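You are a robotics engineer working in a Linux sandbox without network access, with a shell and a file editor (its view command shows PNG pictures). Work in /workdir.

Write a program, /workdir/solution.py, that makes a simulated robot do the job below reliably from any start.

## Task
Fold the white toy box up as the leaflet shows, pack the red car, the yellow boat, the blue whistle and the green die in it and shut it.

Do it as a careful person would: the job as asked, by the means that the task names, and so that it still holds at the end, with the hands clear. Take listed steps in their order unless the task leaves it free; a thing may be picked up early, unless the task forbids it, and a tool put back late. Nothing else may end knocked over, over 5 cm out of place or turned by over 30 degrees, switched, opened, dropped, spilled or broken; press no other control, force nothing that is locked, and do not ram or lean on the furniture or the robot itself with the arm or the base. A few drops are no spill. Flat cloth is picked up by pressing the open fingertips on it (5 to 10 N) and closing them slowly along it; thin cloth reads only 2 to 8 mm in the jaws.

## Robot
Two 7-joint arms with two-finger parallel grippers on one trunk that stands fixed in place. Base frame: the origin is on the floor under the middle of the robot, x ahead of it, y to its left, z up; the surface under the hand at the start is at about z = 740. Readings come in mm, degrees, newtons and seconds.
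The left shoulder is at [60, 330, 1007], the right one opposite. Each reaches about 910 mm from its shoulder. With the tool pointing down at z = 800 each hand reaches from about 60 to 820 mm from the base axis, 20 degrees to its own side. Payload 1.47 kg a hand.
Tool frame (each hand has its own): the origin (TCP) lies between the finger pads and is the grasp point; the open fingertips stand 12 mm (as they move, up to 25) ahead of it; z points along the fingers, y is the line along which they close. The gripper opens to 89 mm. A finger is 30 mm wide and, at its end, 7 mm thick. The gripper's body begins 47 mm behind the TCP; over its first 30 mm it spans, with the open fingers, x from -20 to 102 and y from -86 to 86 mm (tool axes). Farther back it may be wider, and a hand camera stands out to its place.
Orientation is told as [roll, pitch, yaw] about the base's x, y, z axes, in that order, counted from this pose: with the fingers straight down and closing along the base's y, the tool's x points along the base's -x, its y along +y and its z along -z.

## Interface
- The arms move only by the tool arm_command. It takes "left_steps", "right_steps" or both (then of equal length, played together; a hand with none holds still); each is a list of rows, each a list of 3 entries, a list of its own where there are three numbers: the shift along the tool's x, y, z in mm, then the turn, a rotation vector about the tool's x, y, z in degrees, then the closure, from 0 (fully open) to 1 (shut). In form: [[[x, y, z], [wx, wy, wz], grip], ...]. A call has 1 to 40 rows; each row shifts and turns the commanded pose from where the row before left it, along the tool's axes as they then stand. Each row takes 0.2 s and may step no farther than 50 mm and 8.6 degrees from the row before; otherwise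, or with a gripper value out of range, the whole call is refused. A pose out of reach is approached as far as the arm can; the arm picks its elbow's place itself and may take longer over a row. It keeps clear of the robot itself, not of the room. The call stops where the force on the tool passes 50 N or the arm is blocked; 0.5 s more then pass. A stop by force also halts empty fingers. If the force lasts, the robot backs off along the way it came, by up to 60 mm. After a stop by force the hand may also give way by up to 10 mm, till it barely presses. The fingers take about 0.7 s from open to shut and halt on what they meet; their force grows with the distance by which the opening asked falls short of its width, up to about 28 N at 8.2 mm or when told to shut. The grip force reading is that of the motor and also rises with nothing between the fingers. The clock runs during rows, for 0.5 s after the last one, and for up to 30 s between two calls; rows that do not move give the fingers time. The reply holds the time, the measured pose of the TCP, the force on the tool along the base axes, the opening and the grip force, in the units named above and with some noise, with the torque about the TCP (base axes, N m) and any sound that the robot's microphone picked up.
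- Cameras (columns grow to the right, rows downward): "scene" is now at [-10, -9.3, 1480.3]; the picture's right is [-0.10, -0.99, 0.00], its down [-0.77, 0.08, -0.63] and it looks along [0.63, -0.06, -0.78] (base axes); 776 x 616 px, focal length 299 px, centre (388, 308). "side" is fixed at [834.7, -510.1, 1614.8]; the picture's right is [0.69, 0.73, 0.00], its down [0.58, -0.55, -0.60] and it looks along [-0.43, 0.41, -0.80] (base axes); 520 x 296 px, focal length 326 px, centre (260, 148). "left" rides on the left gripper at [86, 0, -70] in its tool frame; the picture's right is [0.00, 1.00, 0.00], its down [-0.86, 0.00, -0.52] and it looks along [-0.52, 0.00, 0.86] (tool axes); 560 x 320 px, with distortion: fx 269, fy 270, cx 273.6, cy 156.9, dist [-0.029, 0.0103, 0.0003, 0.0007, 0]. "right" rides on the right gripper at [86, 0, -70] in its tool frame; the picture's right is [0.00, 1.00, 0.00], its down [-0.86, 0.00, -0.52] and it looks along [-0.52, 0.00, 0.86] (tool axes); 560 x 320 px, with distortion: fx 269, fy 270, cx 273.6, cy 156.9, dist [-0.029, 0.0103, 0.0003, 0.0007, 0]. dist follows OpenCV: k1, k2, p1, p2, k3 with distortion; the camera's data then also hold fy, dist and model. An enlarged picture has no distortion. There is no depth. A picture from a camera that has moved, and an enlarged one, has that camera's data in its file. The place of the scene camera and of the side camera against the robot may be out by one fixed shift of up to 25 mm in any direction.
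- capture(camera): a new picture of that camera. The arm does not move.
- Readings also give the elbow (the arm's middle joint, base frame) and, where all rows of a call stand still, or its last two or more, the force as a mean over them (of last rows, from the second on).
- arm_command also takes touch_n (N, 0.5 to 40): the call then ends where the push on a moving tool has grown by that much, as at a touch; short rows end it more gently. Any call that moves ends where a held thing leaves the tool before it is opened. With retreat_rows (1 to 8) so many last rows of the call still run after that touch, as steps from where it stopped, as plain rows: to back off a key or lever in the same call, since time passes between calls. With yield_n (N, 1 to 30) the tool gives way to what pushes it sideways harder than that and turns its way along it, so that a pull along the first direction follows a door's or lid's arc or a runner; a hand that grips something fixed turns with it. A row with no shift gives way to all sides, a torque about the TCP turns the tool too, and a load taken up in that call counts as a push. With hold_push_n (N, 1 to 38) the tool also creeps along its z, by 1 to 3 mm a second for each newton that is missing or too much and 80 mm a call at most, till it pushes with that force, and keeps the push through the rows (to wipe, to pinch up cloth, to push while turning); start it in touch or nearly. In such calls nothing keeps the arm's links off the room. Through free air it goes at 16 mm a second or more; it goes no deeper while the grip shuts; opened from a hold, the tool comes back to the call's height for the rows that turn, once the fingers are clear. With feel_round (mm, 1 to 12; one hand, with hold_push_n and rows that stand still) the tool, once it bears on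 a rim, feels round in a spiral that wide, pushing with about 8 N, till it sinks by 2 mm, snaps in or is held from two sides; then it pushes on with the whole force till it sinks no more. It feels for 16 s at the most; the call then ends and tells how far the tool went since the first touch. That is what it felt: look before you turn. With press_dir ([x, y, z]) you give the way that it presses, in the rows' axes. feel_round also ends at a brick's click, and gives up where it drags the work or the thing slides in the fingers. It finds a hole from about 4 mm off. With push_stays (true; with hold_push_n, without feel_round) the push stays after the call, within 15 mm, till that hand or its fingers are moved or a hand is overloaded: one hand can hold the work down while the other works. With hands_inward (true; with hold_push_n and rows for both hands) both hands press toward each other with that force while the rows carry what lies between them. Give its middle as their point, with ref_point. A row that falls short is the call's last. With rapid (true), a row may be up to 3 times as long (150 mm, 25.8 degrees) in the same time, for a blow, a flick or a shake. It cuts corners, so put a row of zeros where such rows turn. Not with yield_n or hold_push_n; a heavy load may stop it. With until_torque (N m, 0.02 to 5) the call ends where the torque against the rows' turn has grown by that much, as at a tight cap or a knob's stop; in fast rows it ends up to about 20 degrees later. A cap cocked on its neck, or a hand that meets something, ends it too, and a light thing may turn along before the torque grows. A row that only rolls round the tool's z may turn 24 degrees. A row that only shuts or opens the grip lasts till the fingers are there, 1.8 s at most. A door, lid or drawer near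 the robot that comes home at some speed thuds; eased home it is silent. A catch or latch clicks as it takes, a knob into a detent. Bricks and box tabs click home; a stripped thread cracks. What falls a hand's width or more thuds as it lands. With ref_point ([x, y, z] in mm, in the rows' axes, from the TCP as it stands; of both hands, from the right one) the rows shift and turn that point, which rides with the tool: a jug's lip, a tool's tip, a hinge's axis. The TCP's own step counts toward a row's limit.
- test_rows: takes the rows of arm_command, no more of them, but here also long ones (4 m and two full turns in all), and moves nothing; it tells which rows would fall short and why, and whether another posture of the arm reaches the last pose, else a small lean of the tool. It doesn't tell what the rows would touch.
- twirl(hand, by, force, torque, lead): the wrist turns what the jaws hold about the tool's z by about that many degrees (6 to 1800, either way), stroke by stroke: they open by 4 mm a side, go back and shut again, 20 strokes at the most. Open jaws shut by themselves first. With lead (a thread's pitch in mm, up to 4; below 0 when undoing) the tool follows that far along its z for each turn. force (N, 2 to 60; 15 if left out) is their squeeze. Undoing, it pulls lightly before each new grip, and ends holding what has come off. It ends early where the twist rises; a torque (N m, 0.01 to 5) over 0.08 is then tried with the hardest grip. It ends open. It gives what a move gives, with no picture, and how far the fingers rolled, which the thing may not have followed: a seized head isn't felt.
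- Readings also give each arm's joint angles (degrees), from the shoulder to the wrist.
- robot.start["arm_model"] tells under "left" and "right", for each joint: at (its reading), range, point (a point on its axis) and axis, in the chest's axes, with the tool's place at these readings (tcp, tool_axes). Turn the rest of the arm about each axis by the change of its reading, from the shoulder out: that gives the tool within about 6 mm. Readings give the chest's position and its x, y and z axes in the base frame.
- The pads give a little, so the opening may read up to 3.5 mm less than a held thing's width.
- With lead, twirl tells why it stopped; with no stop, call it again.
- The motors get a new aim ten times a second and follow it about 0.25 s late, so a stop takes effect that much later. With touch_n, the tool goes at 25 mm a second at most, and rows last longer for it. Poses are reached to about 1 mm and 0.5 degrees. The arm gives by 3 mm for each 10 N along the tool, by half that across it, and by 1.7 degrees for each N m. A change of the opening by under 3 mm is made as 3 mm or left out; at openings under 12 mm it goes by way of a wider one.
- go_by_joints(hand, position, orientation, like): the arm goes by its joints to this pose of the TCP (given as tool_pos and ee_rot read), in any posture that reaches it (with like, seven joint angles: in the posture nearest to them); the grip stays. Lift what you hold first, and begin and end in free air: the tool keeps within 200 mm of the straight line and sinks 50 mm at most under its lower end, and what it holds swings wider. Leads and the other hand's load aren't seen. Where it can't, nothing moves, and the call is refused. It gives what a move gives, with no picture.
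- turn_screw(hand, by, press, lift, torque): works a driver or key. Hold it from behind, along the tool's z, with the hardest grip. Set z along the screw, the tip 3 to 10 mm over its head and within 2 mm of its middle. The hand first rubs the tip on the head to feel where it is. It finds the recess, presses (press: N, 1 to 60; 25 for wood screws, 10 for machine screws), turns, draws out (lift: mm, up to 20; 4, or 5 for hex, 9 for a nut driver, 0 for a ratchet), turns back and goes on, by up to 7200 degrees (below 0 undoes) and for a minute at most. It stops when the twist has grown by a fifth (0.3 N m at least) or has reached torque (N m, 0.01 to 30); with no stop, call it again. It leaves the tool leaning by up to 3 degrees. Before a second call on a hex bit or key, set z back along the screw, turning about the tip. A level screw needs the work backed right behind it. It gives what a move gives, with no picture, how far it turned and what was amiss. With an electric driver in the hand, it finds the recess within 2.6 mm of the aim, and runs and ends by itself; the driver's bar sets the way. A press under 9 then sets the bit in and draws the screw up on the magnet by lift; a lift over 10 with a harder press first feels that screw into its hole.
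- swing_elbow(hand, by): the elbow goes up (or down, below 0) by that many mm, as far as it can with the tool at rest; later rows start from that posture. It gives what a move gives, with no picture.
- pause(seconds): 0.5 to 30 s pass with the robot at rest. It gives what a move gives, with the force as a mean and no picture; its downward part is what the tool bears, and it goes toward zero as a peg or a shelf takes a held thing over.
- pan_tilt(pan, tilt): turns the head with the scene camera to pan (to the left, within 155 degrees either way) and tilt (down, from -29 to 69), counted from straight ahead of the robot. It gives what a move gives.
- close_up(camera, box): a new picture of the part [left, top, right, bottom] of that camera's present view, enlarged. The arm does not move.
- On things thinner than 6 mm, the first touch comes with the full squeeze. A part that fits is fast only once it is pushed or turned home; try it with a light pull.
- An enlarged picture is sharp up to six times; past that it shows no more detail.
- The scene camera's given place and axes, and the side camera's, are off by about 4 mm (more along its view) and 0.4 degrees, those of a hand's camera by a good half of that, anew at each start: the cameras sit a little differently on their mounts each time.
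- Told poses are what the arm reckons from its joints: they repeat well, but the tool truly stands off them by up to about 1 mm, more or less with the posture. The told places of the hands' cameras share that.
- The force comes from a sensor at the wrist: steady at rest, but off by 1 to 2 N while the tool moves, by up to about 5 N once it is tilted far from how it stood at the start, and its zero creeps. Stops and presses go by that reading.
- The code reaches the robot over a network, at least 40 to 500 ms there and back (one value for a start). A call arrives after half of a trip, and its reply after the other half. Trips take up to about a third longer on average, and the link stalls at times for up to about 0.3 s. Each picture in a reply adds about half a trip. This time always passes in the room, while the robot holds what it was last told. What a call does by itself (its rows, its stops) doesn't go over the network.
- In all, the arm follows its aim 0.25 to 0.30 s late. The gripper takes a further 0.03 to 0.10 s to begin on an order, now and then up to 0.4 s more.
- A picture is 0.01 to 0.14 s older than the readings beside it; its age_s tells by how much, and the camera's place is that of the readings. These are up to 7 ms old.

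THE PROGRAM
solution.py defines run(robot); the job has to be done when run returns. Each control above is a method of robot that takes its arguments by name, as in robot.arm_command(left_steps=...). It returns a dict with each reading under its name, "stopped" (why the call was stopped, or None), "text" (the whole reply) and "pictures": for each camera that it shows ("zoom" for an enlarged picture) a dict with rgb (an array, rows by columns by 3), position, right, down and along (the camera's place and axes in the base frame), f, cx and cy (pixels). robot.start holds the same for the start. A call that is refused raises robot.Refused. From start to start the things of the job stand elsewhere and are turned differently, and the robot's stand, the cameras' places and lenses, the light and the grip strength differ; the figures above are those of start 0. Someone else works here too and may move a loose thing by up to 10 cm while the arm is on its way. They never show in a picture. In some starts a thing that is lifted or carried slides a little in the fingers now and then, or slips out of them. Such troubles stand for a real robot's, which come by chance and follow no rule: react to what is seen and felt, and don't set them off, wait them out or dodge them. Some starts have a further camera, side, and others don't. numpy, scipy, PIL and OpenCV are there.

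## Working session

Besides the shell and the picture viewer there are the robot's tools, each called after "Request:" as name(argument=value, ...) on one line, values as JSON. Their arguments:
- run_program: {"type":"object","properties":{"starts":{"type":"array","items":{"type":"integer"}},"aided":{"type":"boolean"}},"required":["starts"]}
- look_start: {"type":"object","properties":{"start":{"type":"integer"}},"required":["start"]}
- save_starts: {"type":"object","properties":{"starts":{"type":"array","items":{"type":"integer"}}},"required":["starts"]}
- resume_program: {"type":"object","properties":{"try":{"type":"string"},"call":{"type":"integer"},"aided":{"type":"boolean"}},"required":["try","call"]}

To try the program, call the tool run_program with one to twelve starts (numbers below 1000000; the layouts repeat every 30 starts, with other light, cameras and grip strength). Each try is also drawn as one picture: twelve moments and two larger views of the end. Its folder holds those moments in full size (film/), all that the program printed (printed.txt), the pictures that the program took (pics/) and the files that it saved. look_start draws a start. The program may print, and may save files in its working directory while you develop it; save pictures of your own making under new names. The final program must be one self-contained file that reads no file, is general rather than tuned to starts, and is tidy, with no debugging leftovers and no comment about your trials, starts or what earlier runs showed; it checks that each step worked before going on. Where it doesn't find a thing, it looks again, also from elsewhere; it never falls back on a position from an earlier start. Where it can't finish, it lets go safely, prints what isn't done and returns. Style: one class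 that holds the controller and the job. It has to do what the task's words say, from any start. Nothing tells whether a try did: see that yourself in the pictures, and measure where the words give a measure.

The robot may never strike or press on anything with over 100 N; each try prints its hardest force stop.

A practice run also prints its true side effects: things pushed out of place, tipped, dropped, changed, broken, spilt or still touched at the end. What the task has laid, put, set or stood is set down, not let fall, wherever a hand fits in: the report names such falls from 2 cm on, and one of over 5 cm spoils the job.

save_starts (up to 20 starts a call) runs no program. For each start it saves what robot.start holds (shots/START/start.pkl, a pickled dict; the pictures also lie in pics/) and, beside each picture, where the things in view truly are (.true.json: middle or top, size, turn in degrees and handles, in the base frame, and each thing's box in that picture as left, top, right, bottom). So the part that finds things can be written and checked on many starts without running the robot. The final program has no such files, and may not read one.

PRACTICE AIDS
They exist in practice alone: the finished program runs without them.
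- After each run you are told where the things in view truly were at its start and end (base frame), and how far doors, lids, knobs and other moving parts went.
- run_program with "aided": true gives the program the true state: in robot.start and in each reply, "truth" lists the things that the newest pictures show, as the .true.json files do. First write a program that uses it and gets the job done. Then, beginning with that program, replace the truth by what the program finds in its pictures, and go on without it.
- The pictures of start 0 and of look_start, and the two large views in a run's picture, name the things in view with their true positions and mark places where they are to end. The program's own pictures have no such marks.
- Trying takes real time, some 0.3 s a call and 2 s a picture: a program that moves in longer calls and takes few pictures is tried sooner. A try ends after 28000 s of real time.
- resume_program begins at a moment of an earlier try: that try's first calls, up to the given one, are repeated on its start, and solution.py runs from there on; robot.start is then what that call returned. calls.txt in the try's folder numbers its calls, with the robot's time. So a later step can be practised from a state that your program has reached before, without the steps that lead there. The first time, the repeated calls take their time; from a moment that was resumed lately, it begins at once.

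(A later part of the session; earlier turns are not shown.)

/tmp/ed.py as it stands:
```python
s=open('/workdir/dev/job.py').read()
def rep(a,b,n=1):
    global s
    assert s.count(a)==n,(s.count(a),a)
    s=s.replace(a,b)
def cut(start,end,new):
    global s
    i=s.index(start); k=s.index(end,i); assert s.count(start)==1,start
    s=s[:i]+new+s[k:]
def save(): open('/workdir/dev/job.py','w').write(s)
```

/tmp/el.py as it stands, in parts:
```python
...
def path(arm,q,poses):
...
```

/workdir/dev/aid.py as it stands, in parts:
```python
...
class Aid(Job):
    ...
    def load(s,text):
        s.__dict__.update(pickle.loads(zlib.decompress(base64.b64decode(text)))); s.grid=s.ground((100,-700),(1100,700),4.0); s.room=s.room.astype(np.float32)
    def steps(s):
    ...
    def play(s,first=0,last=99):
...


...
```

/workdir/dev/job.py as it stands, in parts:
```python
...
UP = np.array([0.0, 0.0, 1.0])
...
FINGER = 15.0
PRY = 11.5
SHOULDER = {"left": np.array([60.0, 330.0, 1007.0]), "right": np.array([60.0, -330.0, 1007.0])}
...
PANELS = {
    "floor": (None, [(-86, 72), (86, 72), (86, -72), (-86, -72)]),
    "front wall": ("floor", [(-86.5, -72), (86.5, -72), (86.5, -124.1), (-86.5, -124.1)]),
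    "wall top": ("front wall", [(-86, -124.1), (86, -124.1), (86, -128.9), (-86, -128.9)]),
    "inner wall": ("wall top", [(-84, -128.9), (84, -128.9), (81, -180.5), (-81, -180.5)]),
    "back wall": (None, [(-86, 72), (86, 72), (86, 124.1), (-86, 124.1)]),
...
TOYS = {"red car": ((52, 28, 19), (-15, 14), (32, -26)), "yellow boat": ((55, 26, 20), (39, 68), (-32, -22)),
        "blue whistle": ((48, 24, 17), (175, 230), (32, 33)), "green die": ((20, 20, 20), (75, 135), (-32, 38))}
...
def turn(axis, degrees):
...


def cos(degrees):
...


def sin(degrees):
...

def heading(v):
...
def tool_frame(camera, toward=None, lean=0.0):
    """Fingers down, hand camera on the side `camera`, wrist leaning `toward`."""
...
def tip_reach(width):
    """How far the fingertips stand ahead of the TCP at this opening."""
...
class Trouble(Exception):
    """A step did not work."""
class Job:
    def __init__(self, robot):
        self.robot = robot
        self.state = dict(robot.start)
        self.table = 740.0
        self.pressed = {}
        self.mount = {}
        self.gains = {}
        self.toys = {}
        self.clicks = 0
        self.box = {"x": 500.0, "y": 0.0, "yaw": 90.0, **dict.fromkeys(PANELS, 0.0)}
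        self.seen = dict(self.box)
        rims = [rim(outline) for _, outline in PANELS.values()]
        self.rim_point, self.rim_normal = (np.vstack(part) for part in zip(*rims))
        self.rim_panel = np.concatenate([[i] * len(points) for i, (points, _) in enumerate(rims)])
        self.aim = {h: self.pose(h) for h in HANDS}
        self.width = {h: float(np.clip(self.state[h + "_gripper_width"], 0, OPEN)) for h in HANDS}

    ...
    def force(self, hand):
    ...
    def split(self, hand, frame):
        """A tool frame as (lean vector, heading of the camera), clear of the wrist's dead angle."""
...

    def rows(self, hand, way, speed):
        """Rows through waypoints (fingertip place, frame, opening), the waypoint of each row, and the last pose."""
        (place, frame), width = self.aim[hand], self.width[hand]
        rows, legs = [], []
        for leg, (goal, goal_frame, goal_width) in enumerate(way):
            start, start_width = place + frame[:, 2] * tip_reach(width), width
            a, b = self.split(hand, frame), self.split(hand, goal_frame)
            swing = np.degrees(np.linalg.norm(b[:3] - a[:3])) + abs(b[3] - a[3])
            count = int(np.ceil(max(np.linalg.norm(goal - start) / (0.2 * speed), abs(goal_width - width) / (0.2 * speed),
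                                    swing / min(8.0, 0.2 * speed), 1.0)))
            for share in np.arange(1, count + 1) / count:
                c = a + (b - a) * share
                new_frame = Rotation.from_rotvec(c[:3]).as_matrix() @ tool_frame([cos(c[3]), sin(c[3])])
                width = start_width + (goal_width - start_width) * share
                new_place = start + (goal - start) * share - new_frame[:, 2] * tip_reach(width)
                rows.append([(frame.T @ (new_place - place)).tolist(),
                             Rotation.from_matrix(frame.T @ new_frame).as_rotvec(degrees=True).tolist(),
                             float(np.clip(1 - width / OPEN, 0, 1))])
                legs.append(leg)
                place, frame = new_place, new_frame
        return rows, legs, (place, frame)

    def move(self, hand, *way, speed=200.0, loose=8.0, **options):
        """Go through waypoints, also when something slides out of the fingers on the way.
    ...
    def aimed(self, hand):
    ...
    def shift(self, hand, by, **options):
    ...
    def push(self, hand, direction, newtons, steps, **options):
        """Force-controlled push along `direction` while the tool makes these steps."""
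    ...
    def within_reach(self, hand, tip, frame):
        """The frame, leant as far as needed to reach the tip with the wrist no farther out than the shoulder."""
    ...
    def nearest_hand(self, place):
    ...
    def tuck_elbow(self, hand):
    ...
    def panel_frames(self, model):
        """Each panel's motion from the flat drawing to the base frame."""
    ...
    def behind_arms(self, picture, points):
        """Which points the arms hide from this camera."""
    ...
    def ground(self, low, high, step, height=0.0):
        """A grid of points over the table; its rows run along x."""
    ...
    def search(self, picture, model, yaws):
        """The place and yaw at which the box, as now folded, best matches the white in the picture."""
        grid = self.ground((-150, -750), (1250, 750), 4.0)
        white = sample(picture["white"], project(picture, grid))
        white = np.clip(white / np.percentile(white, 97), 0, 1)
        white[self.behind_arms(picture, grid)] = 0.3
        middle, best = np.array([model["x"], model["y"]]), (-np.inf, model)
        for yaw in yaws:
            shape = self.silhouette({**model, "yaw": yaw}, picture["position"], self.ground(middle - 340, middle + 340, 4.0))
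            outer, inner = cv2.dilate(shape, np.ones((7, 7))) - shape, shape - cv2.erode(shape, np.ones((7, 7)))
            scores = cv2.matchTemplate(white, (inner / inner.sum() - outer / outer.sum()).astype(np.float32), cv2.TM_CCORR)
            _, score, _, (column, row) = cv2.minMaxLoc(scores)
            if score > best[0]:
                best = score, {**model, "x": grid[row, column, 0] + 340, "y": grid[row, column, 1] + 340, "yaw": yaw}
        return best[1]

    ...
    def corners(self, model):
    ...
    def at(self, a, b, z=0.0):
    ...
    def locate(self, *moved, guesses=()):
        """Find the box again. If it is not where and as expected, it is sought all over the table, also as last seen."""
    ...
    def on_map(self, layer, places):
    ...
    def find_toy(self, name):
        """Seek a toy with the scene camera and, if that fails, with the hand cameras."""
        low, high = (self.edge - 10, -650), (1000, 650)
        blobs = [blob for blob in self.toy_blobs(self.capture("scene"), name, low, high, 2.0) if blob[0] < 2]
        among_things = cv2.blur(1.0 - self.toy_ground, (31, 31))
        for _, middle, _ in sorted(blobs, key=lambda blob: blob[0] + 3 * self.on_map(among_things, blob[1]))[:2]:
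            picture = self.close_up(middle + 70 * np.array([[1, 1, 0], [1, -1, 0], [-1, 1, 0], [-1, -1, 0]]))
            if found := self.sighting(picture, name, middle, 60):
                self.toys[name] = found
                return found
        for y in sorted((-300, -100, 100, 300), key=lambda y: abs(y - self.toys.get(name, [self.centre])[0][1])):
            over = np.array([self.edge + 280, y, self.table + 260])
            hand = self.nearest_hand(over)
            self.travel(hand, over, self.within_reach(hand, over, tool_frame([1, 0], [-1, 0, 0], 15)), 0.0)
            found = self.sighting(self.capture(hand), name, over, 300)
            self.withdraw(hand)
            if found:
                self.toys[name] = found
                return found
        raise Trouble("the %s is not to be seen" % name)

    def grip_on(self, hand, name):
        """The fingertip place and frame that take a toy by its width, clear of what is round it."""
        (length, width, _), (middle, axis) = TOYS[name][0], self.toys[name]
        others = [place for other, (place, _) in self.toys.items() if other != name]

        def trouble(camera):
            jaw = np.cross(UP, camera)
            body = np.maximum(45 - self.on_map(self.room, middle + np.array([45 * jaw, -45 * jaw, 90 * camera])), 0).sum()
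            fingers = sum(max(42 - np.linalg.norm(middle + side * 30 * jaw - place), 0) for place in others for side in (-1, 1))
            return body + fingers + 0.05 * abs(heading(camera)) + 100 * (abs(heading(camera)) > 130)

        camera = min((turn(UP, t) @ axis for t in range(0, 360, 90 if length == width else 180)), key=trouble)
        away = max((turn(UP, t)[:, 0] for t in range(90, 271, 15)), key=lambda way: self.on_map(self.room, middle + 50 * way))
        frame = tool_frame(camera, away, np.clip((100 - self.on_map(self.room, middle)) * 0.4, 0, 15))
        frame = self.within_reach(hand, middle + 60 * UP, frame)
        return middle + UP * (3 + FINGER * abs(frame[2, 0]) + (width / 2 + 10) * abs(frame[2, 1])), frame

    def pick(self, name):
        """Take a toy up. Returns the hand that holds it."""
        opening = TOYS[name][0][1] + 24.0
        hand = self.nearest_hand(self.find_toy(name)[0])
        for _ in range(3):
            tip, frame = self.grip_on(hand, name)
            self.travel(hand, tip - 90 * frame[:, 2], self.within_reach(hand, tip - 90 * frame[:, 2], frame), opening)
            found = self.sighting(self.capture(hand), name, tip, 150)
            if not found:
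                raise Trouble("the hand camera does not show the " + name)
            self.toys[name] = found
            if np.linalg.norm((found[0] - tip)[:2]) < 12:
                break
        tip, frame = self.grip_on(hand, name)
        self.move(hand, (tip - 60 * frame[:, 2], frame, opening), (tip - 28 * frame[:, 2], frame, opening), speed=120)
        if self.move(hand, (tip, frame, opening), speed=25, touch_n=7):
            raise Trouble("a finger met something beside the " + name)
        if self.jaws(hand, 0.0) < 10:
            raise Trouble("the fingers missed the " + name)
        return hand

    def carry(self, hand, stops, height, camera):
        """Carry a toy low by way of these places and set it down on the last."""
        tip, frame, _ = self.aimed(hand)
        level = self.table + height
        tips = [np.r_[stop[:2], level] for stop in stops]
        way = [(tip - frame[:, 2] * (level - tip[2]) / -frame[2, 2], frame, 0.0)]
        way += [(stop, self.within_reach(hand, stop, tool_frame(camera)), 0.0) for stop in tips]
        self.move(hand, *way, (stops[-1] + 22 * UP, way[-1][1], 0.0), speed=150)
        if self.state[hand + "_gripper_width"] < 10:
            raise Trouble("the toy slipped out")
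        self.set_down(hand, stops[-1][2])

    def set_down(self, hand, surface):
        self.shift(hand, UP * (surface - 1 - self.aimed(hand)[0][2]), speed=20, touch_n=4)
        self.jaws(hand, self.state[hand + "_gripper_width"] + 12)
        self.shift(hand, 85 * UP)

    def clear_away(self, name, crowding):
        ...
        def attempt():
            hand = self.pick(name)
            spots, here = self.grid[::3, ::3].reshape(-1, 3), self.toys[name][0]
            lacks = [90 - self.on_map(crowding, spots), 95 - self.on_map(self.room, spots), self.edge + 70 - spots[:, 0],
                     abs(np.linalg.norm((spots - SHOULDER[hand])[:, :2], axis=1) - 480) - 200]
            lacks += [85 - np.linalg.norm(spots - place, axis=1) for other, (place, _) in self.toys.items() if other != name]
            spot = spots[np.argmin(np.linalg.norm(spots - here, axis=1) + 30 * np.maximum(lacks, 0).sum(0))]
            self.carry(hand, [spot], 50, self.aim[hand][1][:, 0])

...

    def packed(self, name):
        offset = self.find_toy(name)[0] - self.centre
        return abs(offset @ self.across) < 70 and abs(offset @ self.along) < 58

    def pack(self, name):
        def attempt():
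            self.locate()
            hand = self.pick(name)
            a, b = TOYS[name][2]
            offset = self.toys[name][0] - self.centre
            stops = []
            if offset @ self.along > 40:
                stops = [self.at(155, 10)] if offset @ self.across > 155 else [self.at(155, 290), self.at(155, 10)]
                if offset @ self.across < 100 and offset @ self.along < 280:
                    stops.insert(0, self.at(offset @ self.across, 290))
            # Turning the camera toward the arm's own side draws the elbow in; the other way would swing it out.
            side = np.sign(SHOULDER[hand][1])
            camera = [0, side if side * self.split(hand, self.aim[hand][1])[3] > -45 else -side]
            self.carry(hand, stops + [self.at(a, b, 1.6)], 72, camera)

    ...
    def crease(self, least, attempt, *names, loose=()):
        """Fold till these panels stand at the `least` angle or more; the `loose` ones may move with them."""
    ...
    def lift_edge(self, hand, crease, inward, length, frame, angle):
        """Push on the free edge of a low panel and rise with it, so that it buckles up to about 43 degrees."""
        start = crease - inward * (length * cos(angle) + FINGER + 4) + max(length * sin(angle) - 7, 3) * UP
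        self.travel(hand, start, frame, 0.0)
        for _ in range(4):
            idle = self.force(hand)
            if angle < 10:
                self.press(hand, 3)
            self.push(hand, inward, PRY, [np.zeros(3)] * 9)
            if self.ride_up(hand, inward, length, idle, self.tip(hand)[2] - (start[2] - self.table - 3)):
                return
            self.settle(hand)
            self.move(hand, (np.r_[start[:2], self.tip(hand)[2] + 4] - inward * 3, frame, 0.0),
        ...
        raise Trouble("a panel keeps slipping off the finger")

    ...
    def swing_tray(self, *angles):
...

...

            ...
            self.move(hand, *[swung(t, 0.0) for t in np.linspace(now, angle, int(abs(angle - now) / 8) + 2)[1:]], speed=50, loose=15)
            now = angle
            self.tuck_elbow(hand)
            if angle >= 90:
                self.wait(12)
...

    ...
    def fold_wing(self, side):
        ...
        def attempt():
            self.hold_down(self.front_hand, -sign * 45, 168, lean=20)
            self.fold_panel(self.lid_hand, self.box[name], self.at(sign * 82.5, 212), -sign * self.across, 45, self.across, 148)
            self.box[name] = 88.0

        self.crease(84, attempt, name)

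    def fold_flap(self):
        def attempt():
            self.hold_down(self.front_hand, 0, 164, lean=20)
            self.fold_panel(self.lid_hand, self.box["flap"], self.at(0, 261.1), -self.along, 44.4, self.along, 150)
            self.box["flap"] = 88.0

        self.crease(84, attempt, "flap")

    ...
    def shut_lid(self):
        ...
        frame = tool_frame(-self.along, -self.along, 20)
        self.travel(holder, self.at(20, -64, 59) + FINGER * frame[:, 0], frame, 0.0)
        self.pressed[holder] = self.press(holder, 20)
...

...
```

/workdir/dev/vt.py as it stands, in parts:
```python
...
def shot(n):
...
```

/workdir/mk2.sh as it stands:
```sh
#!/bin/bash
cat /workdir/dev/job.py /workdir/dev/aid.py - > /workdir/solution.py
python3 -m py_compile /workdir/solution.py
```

View /tmp/a.png

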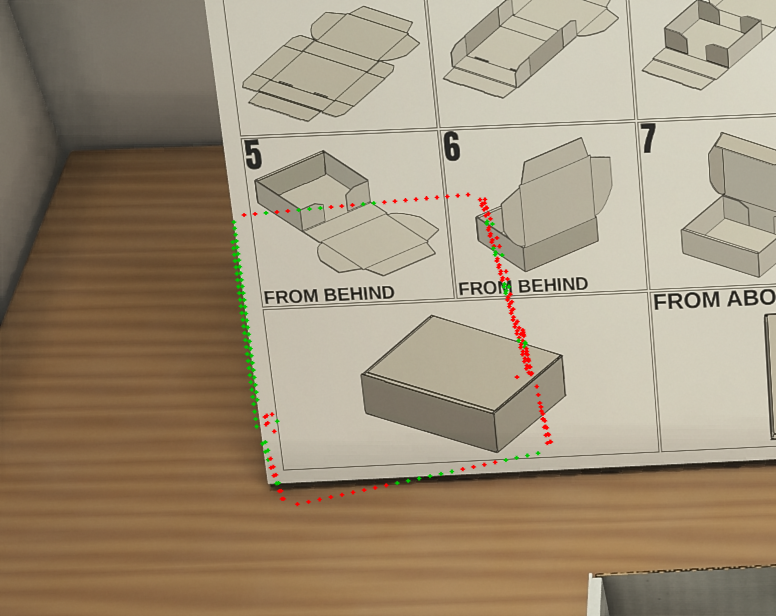

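```bash
cd /workdir && cat > /tmp/p2.py <<'EOF'
exec(open('/tmp/ed.py').read())
# search: leave out what stands about
rep('''        white[self.behind_arms(picture, grid)] = 0.3
''','''        white[self.behind_arms(picture, grid) | (self.on_map(self.room, grid) < 1)] = 0.3
''')
rep('''        self.seen = dict(self.box)
        rims''','''        self.seen = dict(self.box)
        self.grid = self.ground((100, -700), (1100, 700), 4.0)
        self.room = np.ones(self.grid.shape[:2])
        rims''')
# grasp planning
cut('    def grip_on(', '    def pick(', '''    def grip_on(self, hand, name):
        """The fingertip place, frame and opening that take a toy with the gripper clear of what is round it."""
        (length, width, _), (middle, axis) = TOYS[name][0], self.toys[name]
        frames = self.panel_frames(self.box)[self.rim_panel]
        things = [np.einsum("ijk,ik->ij", frames[:, :3, :2], self.rim_point) + frames[:, :3, 3]]
        things += [self.footprint(other) + 15 * UP for other in self.toys if other != name]
        things = np.vstack(things)
        things = things[things[:, 2] > self.table + 8]
        grips = []
        for spin in range(0, 360, 90):
            span, camera = length if spin % 180 else width, turn(UP, spin) @ axis
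            for toward, lean in [(0, 0)] + [(toward, lean) for toward in range(0, 360, 45) for lean in (12, 24)]:
                frame = self.within_reach(hand, middle + 60 * UP, tool_frame(camera, turn(UP, toward) @ axis, lean))
                lift = FINGER * abs(frame[2, 0]) + (span / 2 + 10) * abs(frame[2, 1])
                tip = middle + (3 + lift) * UP
                x, y, z = ((things - tip) @ frame).T
                # How deep anything reaches into the fingers, the gripper's body or the camera.
                depth = max(np.minimum.reduce([x - back, front - x, side - abs(y), -z - above]).max(initial=0)
                            for back, front, side, above in [(-20, 20, span / 2 + 24, -20), (-42, 42, 92, 50), (0, 110, 50, 58)])
                body = tip + np.array([[0, 45, -80], [0, -45, -80], [70, 0, -80], [0, 0, -200]]) @ frame.T
                cost = 4 * depth + np.maximum(45 - self.on_map(self.room, body), 0).sum() + 2 * lift + 0.8 * (span - width)
                grips.append((cost + 0.05 * abs(heading(camera)) + 100 * (abs(heading(camera)) > 130), tip, frame, span + 24.0))
        return min(grips, key=lambda grip: grip[0])[1:]

    def footprint(self, name):
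        (length, width, _), (middle, axis) = TOYS[name][0], self.toys[name]
        return np.array([middle + a * length * axis + b * width * np.cross(UP, axis) for a in (-0.5, 0, 0.5) for b in (-0.5, 0, 0.5)])

''')
rep('''        opening = TOYS[name][0][1] + 24.0
''','')
rep('''            tip, frame = self.grip_on(hand, name)
            self.travel''','''            tip, frame, opening = self.grip_on(hand, name)
            self.travel''')
cut('''            self.toys[name] = found
            if np.linalg.norm((found[0] - tip)''','''        self.move(hand, (tip - 60''','''            self.toys[name], before = found, frame
            tip, frame, opening = self.grip_on(hand, name)
            if np.linalg.norm(self.tip(hand) + 90 * frame[:, 2] - tip) < 25 and np.trace(before.T @ frame) > 1 + 2 * cos(35):
                break
''')
cut('    def carry(', '    def set_down(', '''    def route(self, hand, start, goal):
        """Two stops on a short way that keeps over the table, clear of the raised lid and of what stands about."""
        lid = self.corners(self.box)
        near_lid = np.linalg.norm(self.grid[:, :, None, :2] - lid[lid[:, 2] > self.table + 65, :2], axis=-1).min(-1, initial=1e3)
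        lacks = [110 - self.room, 105 - near_lid, self.edge + 70 - self.grid[..., 0],
                 np.linalg.norm((self.grid - SHOULDER[hand])[..., :2], axis=-1) - 720]
        toll = 1 + (np.maximum(lacks, 0) ** 2).sum(0) / 200

        def cost(a, b):
            return np.linalg.norm(b - a, axis=-1) * self.on_map(toll, np.linspace(a, b, 30)).mean(0)

        spots = np.vstack([start, goal, self.grid[::8, ::8][toll[::8, ::8] < 15]])
        totals = np.array([cost(start, spot) + cost(spot, spots) for spot in spots]) + cost(spots, goal)
        return spots[list(np.unravel_index(np.argmin(totals), totals.shape))]

    def carry(self, hand, goal, height, camera):
        """Carry a toy low, with its underside at this height, and set it down."""
        tip, frame, _ = self.aimed(hand)
        hang = tip[2] - self.table + 28 * np.linalg.norm(frame[:2, 2])
        level = self.table + height + hang
        way = [(tip - frame[:, 2] * (level - tip[2]) / -frame[2, 2], frame, 0.0)]
        start = way[0][0]
        stops = np.vstack([start, self.route(hand, start, goal), goal])[:, :2]
        runs = np.r_[0, np.cumsum(np.linalg.norm(np.diff(stops, axis=0), axis=1))]
        first, last = self.split(hand, frame)[3], self.split(hand, tool_frame(camera))[3]
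        for stop, run in zip(stops[1:], runs[1:]):
            azimuth, stop = np.interp(run, (0, runs[-1]), (first, last)), np.r_[stop, level]
            way.append((stop, self.within_reach(hand, stop, tool_frame([cos(azimuth), sin(azimuth)])), 0.0))
        self.move(hand, *way, (goal + (20 + hang) * UP, way[-1][1], 0.0), speed=150)
        if self.state[hand + "_gripper_width"] < 10:
            raise Trouble("the toy slipped out")
        self.set_down(hand, goal[2])

''')
rep("self.carry(hand, [spot], 50, self.aim[hand][1][:, 0])","self.carry(hand, spot, 40, self.aim[hand][1][:, 0])")
cut('    def packed(', '''            # Turning the camera''', '''    def packed(self, name):
        """Whether a toy lies in the box, with room for the lid's wings and flap to go in beside it."""
        self.find_toy(name)
        offsets = self.footprint(name) - self.centre
        return abs(offsets @ self.across).max() < 80 and abs(offsets @ self.along - 6).max() < 67

    def pack(self, name):
        def attempt():
            self.locate()
            hand = self.pick(name)
''')
rep("self.carry(hand, stops + [self.at(a, b, 1.6)], 72, camera)","self.carry(hand, self.at(*TOYS[name][2], 1.6), 68, camera)")
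# pry
rep('''            self.push(hand, inward, PRY, [np.zeros(3)] * 9)
''','''            for _ in range(12):
                missing = PRY + (self.force(hand) - idle) @ inward
                if missing < 1:
                    break
                self.shift(hand, inward * min(0.3 * missing + 0.4, 2.5), speed=30, loose=40)
''')
# swing
rep('''            now = angle
            self.tuck_elbow(hand)
''','''            if self.state[hand + "_gripper_width"] < 0.8:
                raise Trouble("the tray slipped out of the fingers")
            now = angle
            self.tuck_elbow(hand)
''')
# creases
rep("-sign * self.across, 45, self.across, 148)\n            self.box[name] = 88.0\n\n        self.crease(84,","-sign * self.across, 45, self.across, 155)\n            self.box[name] = 91.0\n\n        self.crease(88,")
rep('''44.4, self.along, 150)
            self.box["flap"] = 88.0

        self.crease(84,''','''44.4, self.along, 138)
            self.box["flap"] = 81.0

        self.crease(76,''')
rep('''    def fold_flap(self):
''','''    def fold_flap(self):
        """The flap is left a little short of square: pressing on the front wall, it is what holds the lid down."""
''')
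rep("self.at(20, -64, 59)","self.at(20, -61.5, 60)")
save()
EOF
python3 /tmp/p2.py; grep -n "self.grid = " dev/job.py; grep -n "def pick" -A22 dev/job.py
```

```text
143:        self.grid = self.ground((100, -700), (1100, 700), 4.0)
625:        self.grid = self.ground((100, -700), (1100, 700), 4.0)
717:    def pick(self, name):
718-        """Take a toy up. Returns the hand that holds it."""
719-        hand = self.nearest_hand(self.find_toy(name)[0])
720-        for _ in range(3):
721-            tip, frame, opening = self.grip_on(hand, name)
722-            self.travel(hand, tip - 90 * frame[:, 2], self.within_reach(hand, tip - 90 * frame[:, 2], frame), opening)
723-            found = self.sighting(self.capture(hand), name, tip, 150)
724-            if not found:
725-                raise Trouble("the hand camera does not show the " + name)
726-            self.toys[name], before = found, frame
727-            tip, frame, opening = self.grip_on(hand, name)
728-            if np.linalg.norm(self.tip(hand) + 90 * frame[:, 2] - tip) < 25 and np.trace(before.T @ frame) > 1 + 2 * cos(35):
729-                break
730-        self.move(hand, (tip - 60 * frame[:, 2], frame, opening), (tip - 28 * frame[:, 2], frame, opening), speed=120)
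731-        if self.move(hand, (tip, frame, opening), speed=25, touch_n=7):
732-            raise Trouble("a finger met something beside the " + name)
733-        if self.jaws(hand, 0.0) < 10:
734-            raise Trouble("the fingers missed the " + name)
735-        return hand
736-
737-    def route(self, hand, start, goal):
738-        """Two stops on a short way that keeps over the table, clear of the raised lid and of what stands about."""
739-        lid = self.corners(self.box)
```

```bash
cd /workdir && cat > /tmp/p3.py <<'EOF'
exec(open('/tmp/ed.py').read())
rep('''    def rows(self, hand, way, speed):''','''    def between(self, hand, first, last, share):
        """A frame on the way from one to another."""
        mix = self.split(hand, first) * (1 - share) + self.split(hand, last) * share
        return Rotation.from_rotvec(mix[:3]).as_matrix() @ tool_frame([cos(mix[3]), sin(mix[3])])

    def rows(self, hand, way, speed):''')
rep('''            start, start_width = place + frame[:, 2] * tip_reach(width), width
            a, b = self.split(hand, frame), self.split(hand, goal_frame)
            swing = np.degrees(np.linalg.norm(b[:3] - a[:3])) + abs(b[3] - a[3])
''','''            start, start_frame, start_width = place + frame[:, 2] * tip_reach(width), frame, width
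            change = self.split(hand, goal_frame) - self.split(hand, frame)
            swing = np.degrees(np.linalg.norm(change[:3])) + abs(change[3])
''')
rep('''                c = a + (b - a) * share
                new_frame = Rotation.from_rotvec(c[:3]).as_matrix() @ tool_frame([cos(c[3]), sin(c[3])])
''','''                new_frame = self.between(hand, start_frame, goal_frame, share)
''')
cut('''        start = way[0][0]
''','''        self.move(hand, *way, (goal +''','''        stops = np.vstack([way[0][0], self.route(hand, way[0][0], goal), goal])
        stops[:, 2] = level
        runs = np.cumsum(np.linalg.norm(np.diff(stops, axis=0), axis=1) + 1)
        for stop, run in zip(stops[1:], runs):
            way.append((stop, self.within_reach(hand, stop, self.between(hand, frame, tool_frame(camera), run / runs[-1])), 0.0))
''')
save()
EOF
python3 /tmp/p3.py; sed -i 's/s.room=s.room.astype(np.float32)/s.room=s.room.astype(np.float32); s.seen=dict(s.box)/' dev/aid.py
cat > /tmp/s6.py <<'EOF'
import sys,time; sys.path.insert(0,'/workdir/dev')
from rp import *
ims=[]
for run,st in [('061_start3','12'),('061_start8','11'),('061_start13','08'),('061_start17','11')]:
    j,_,_=shot(0)
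    j.__dict__.update(pickle.loads(zlib.decompress(base64.b64decode(open('runs/%s/state%s.txt'%(run,st)).read()))))
    j.grid=j.ground((100,-700),(1100,700),4.0); j.room=j.room.astype(np.float32)
    j.box.update({'floor':0,'back wall':36,'flap':82,'near wing':90,'far wing':90})
    im=cv2.cvtColor((j.room.clip(0,120)*1.5).astype(np.uint8),cv2.COLOR_GRAY2BGR); im=cv2.resize(im,None,fx=2,fy=2)
    P=lambda p:(int((p[1]+700)/2),int((p[0]-100)/2))
    for f,(_,o) in zip(j.panel_frames(j.box),PANELS.values()):
        cv2.polylines(im,[np.array([P(q) for q in np.array(o)@f[:3,:2].T+f[:3,3]])],True,(255,255,255))
    cv2.line(im,P([j.edge,-700]),P([j.edge,700]),(0,0,0))
    if run=='061_start3': j.toys['yellow boat']=(np.array([627,-46,j.table]),np.array([0.1,1,0])/1.005); j.toys['green die']=(j.at(0,250),np.array([1.,0,0]))
    for name in TOYS:
        hand=j.nearest_hand(j.toys[name][0]); t=time.time()
        tip,frame,op=j.grip_on(hand,name); t1=time.time()
        r=j.route(hand,tip,j.at(*TOYS[name][2]))
        print(run,name,hand,tip-[0,0,j.table],'cam %.0f lean %.0f to %.0f'%(heading(frame[:,0]),np.degrees(np.arccos(-frame[2,2]-1e-9)),heading(-frame[:,2])),op,'%.1f %.1f'%(t1-t,time.time()-t1))
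        cv2.polylines(im,[np.array([P(q) for q in [tip,*r,j.at(*TOYS[name][2])]])],False,(0,0,255),2)
        cv2.line(im,P(tip),P(tip+frame@[100,0,-80]),(255,0,0),2); cv2.line(im,P(tip+frame@[0,-86,-80]),P(tip+frame@[0,86,-80]),(0,255,0),1)
    ims.append(im[::-1,::-1][80:460])
cv2.imwrite('/tmp/a.png',np.vstack([np.hstack(ims[:2]),np.hstack(ims[2:])]))
EOF
python3 /tmp/s6.py
```

```text
061_start3 red car left [548.5  78.4   3. ] cam -90 lean 0 to 0 52.0 0.1 0.7
061_start3 yellow boat right [627.  -46.   10.2] cam -4 lean 18 to -19 79.0 0.1 0.2
061_start3 blue whistle right [ 510.6 -349.4    4.8] cam -29 lean 4 to 90 48.0 0.1 0.2
061_start3 green die right [ 517.4 -197.9    6.1] cam -90 lean 12 to -90 44.0 0.1 0.2
061_start8 red car left [696.1 425.5  12. ] cam 13 lean 20 to -68 52.0 0.1 0.2
061_start8 yellow boat right [ 718.1 -182.3    3. ] cam -77 lean 0 to 0 50.0 0.1 0.2
061_start8 blue whistle right [ 659.  -274.6    3. ] cam -62 lean 0 to 0 48.0 0.1 0.2
061_start8 green die left [487.9 438.4  10.6] cam 54 lean 21 to -104 44.0 0.1 0.3
061_start13 red car left [415.3 371.1   6.9] cam 20 lean 8 to -90 52.0 0.1 0.4
061_start13 yellow boat right [ 696.8 -302.3    3. ] cam -45 lean 0 to 0 50.0 0.1 0.3
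061_start13 blue whistle right [ 327.3 -371.4    7.9] cam -48 lean 15 to 144 48.0 0.1 0.3
061_start13 green die left [532.9 284.9   3. ] cam 53 lean 0 to 0 44.0 0.1 0.3
061_start17 red car left [589.5 375.1   7.1] cam -27 lean 9 to -114 52.0 0.1 0.2
061_start17 yellow boat right [ 574.1 -327.8    3. ] cam -81 lean 0 to 0 50.0 0.1 0.6
061_start17 blue whistle right [ 485.6 -309.3    3. ] cam -32 lean 0 to 0 48.0 0.1 0.2
061_start17 green die left [680.5 376.5   6.1] cam -48 lean 12 to -48 44.0 0.1 0.2
```

View /tmp/a.png

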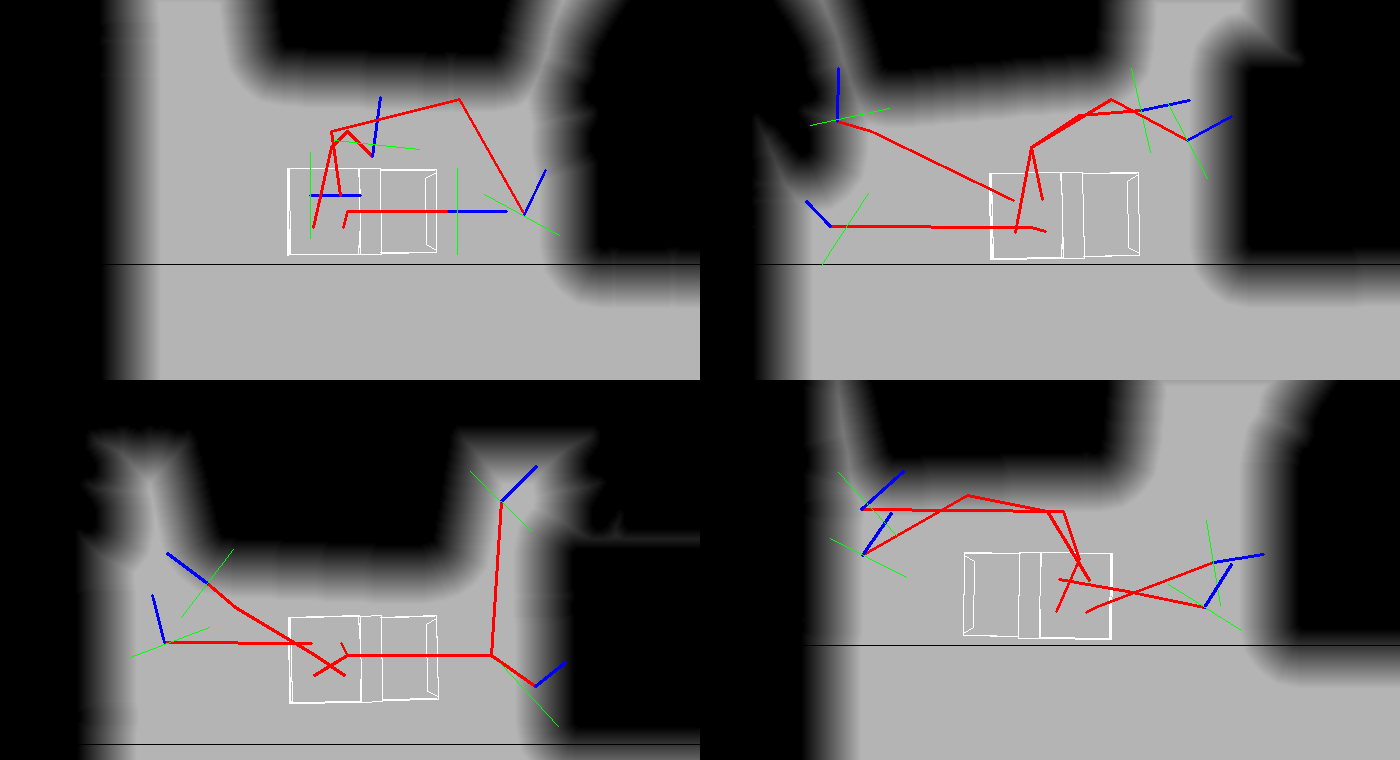

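```bash
cd /workdir && cat > /tmp/p4.py <<'EOF'
exec(open('/tmp/ed.py').read())
cut('''        lid = self.corners(self.box)
''','''        lacks = [110 - self.room''','''        a, b = np.moveaxis((self.grid - self.centre) @ np.column_stack([self.across, self.along]), -1, 0)
        near_lid = np.hypot(np.maximum(abs(a) - 83, 0), np.maximum(abs(b - 175) - 50, 0)) + 1000 * (self.box["back wall"] < 12)
''')
rep('''        def cost(a, b):
            return np.linalg.norm(b - a, axis=-1) * self.on_map(toll, np.linspace(a, b, 30)).mean(0)
''','''        def cost(here, there):
            return np.linalg.norm(there - here, axis=-1) * self.on_map(toll, np.linspace(here, there, 30)).mean(0)
''')
rep('''            way.append((stop, self.within_reach(hand, stop, self.between(hand, frame, tool_frame(camera), run / runs[-1])), 0.0))
''','''            turned = self.between(hand, frame, tool_frame(camera), min(run / min(runs[-1], 120), 1))
            way.append((stop, self.within_reach(hand, stop, turned), 0.0))
''')
save()
EOF
python3 /tmp/p4.py; python3 /tmp/s6.py >/dev/null; ./mk2.sh <<'EOF'
def body(j): j.play()
EOF
```

```text
(no output)
```

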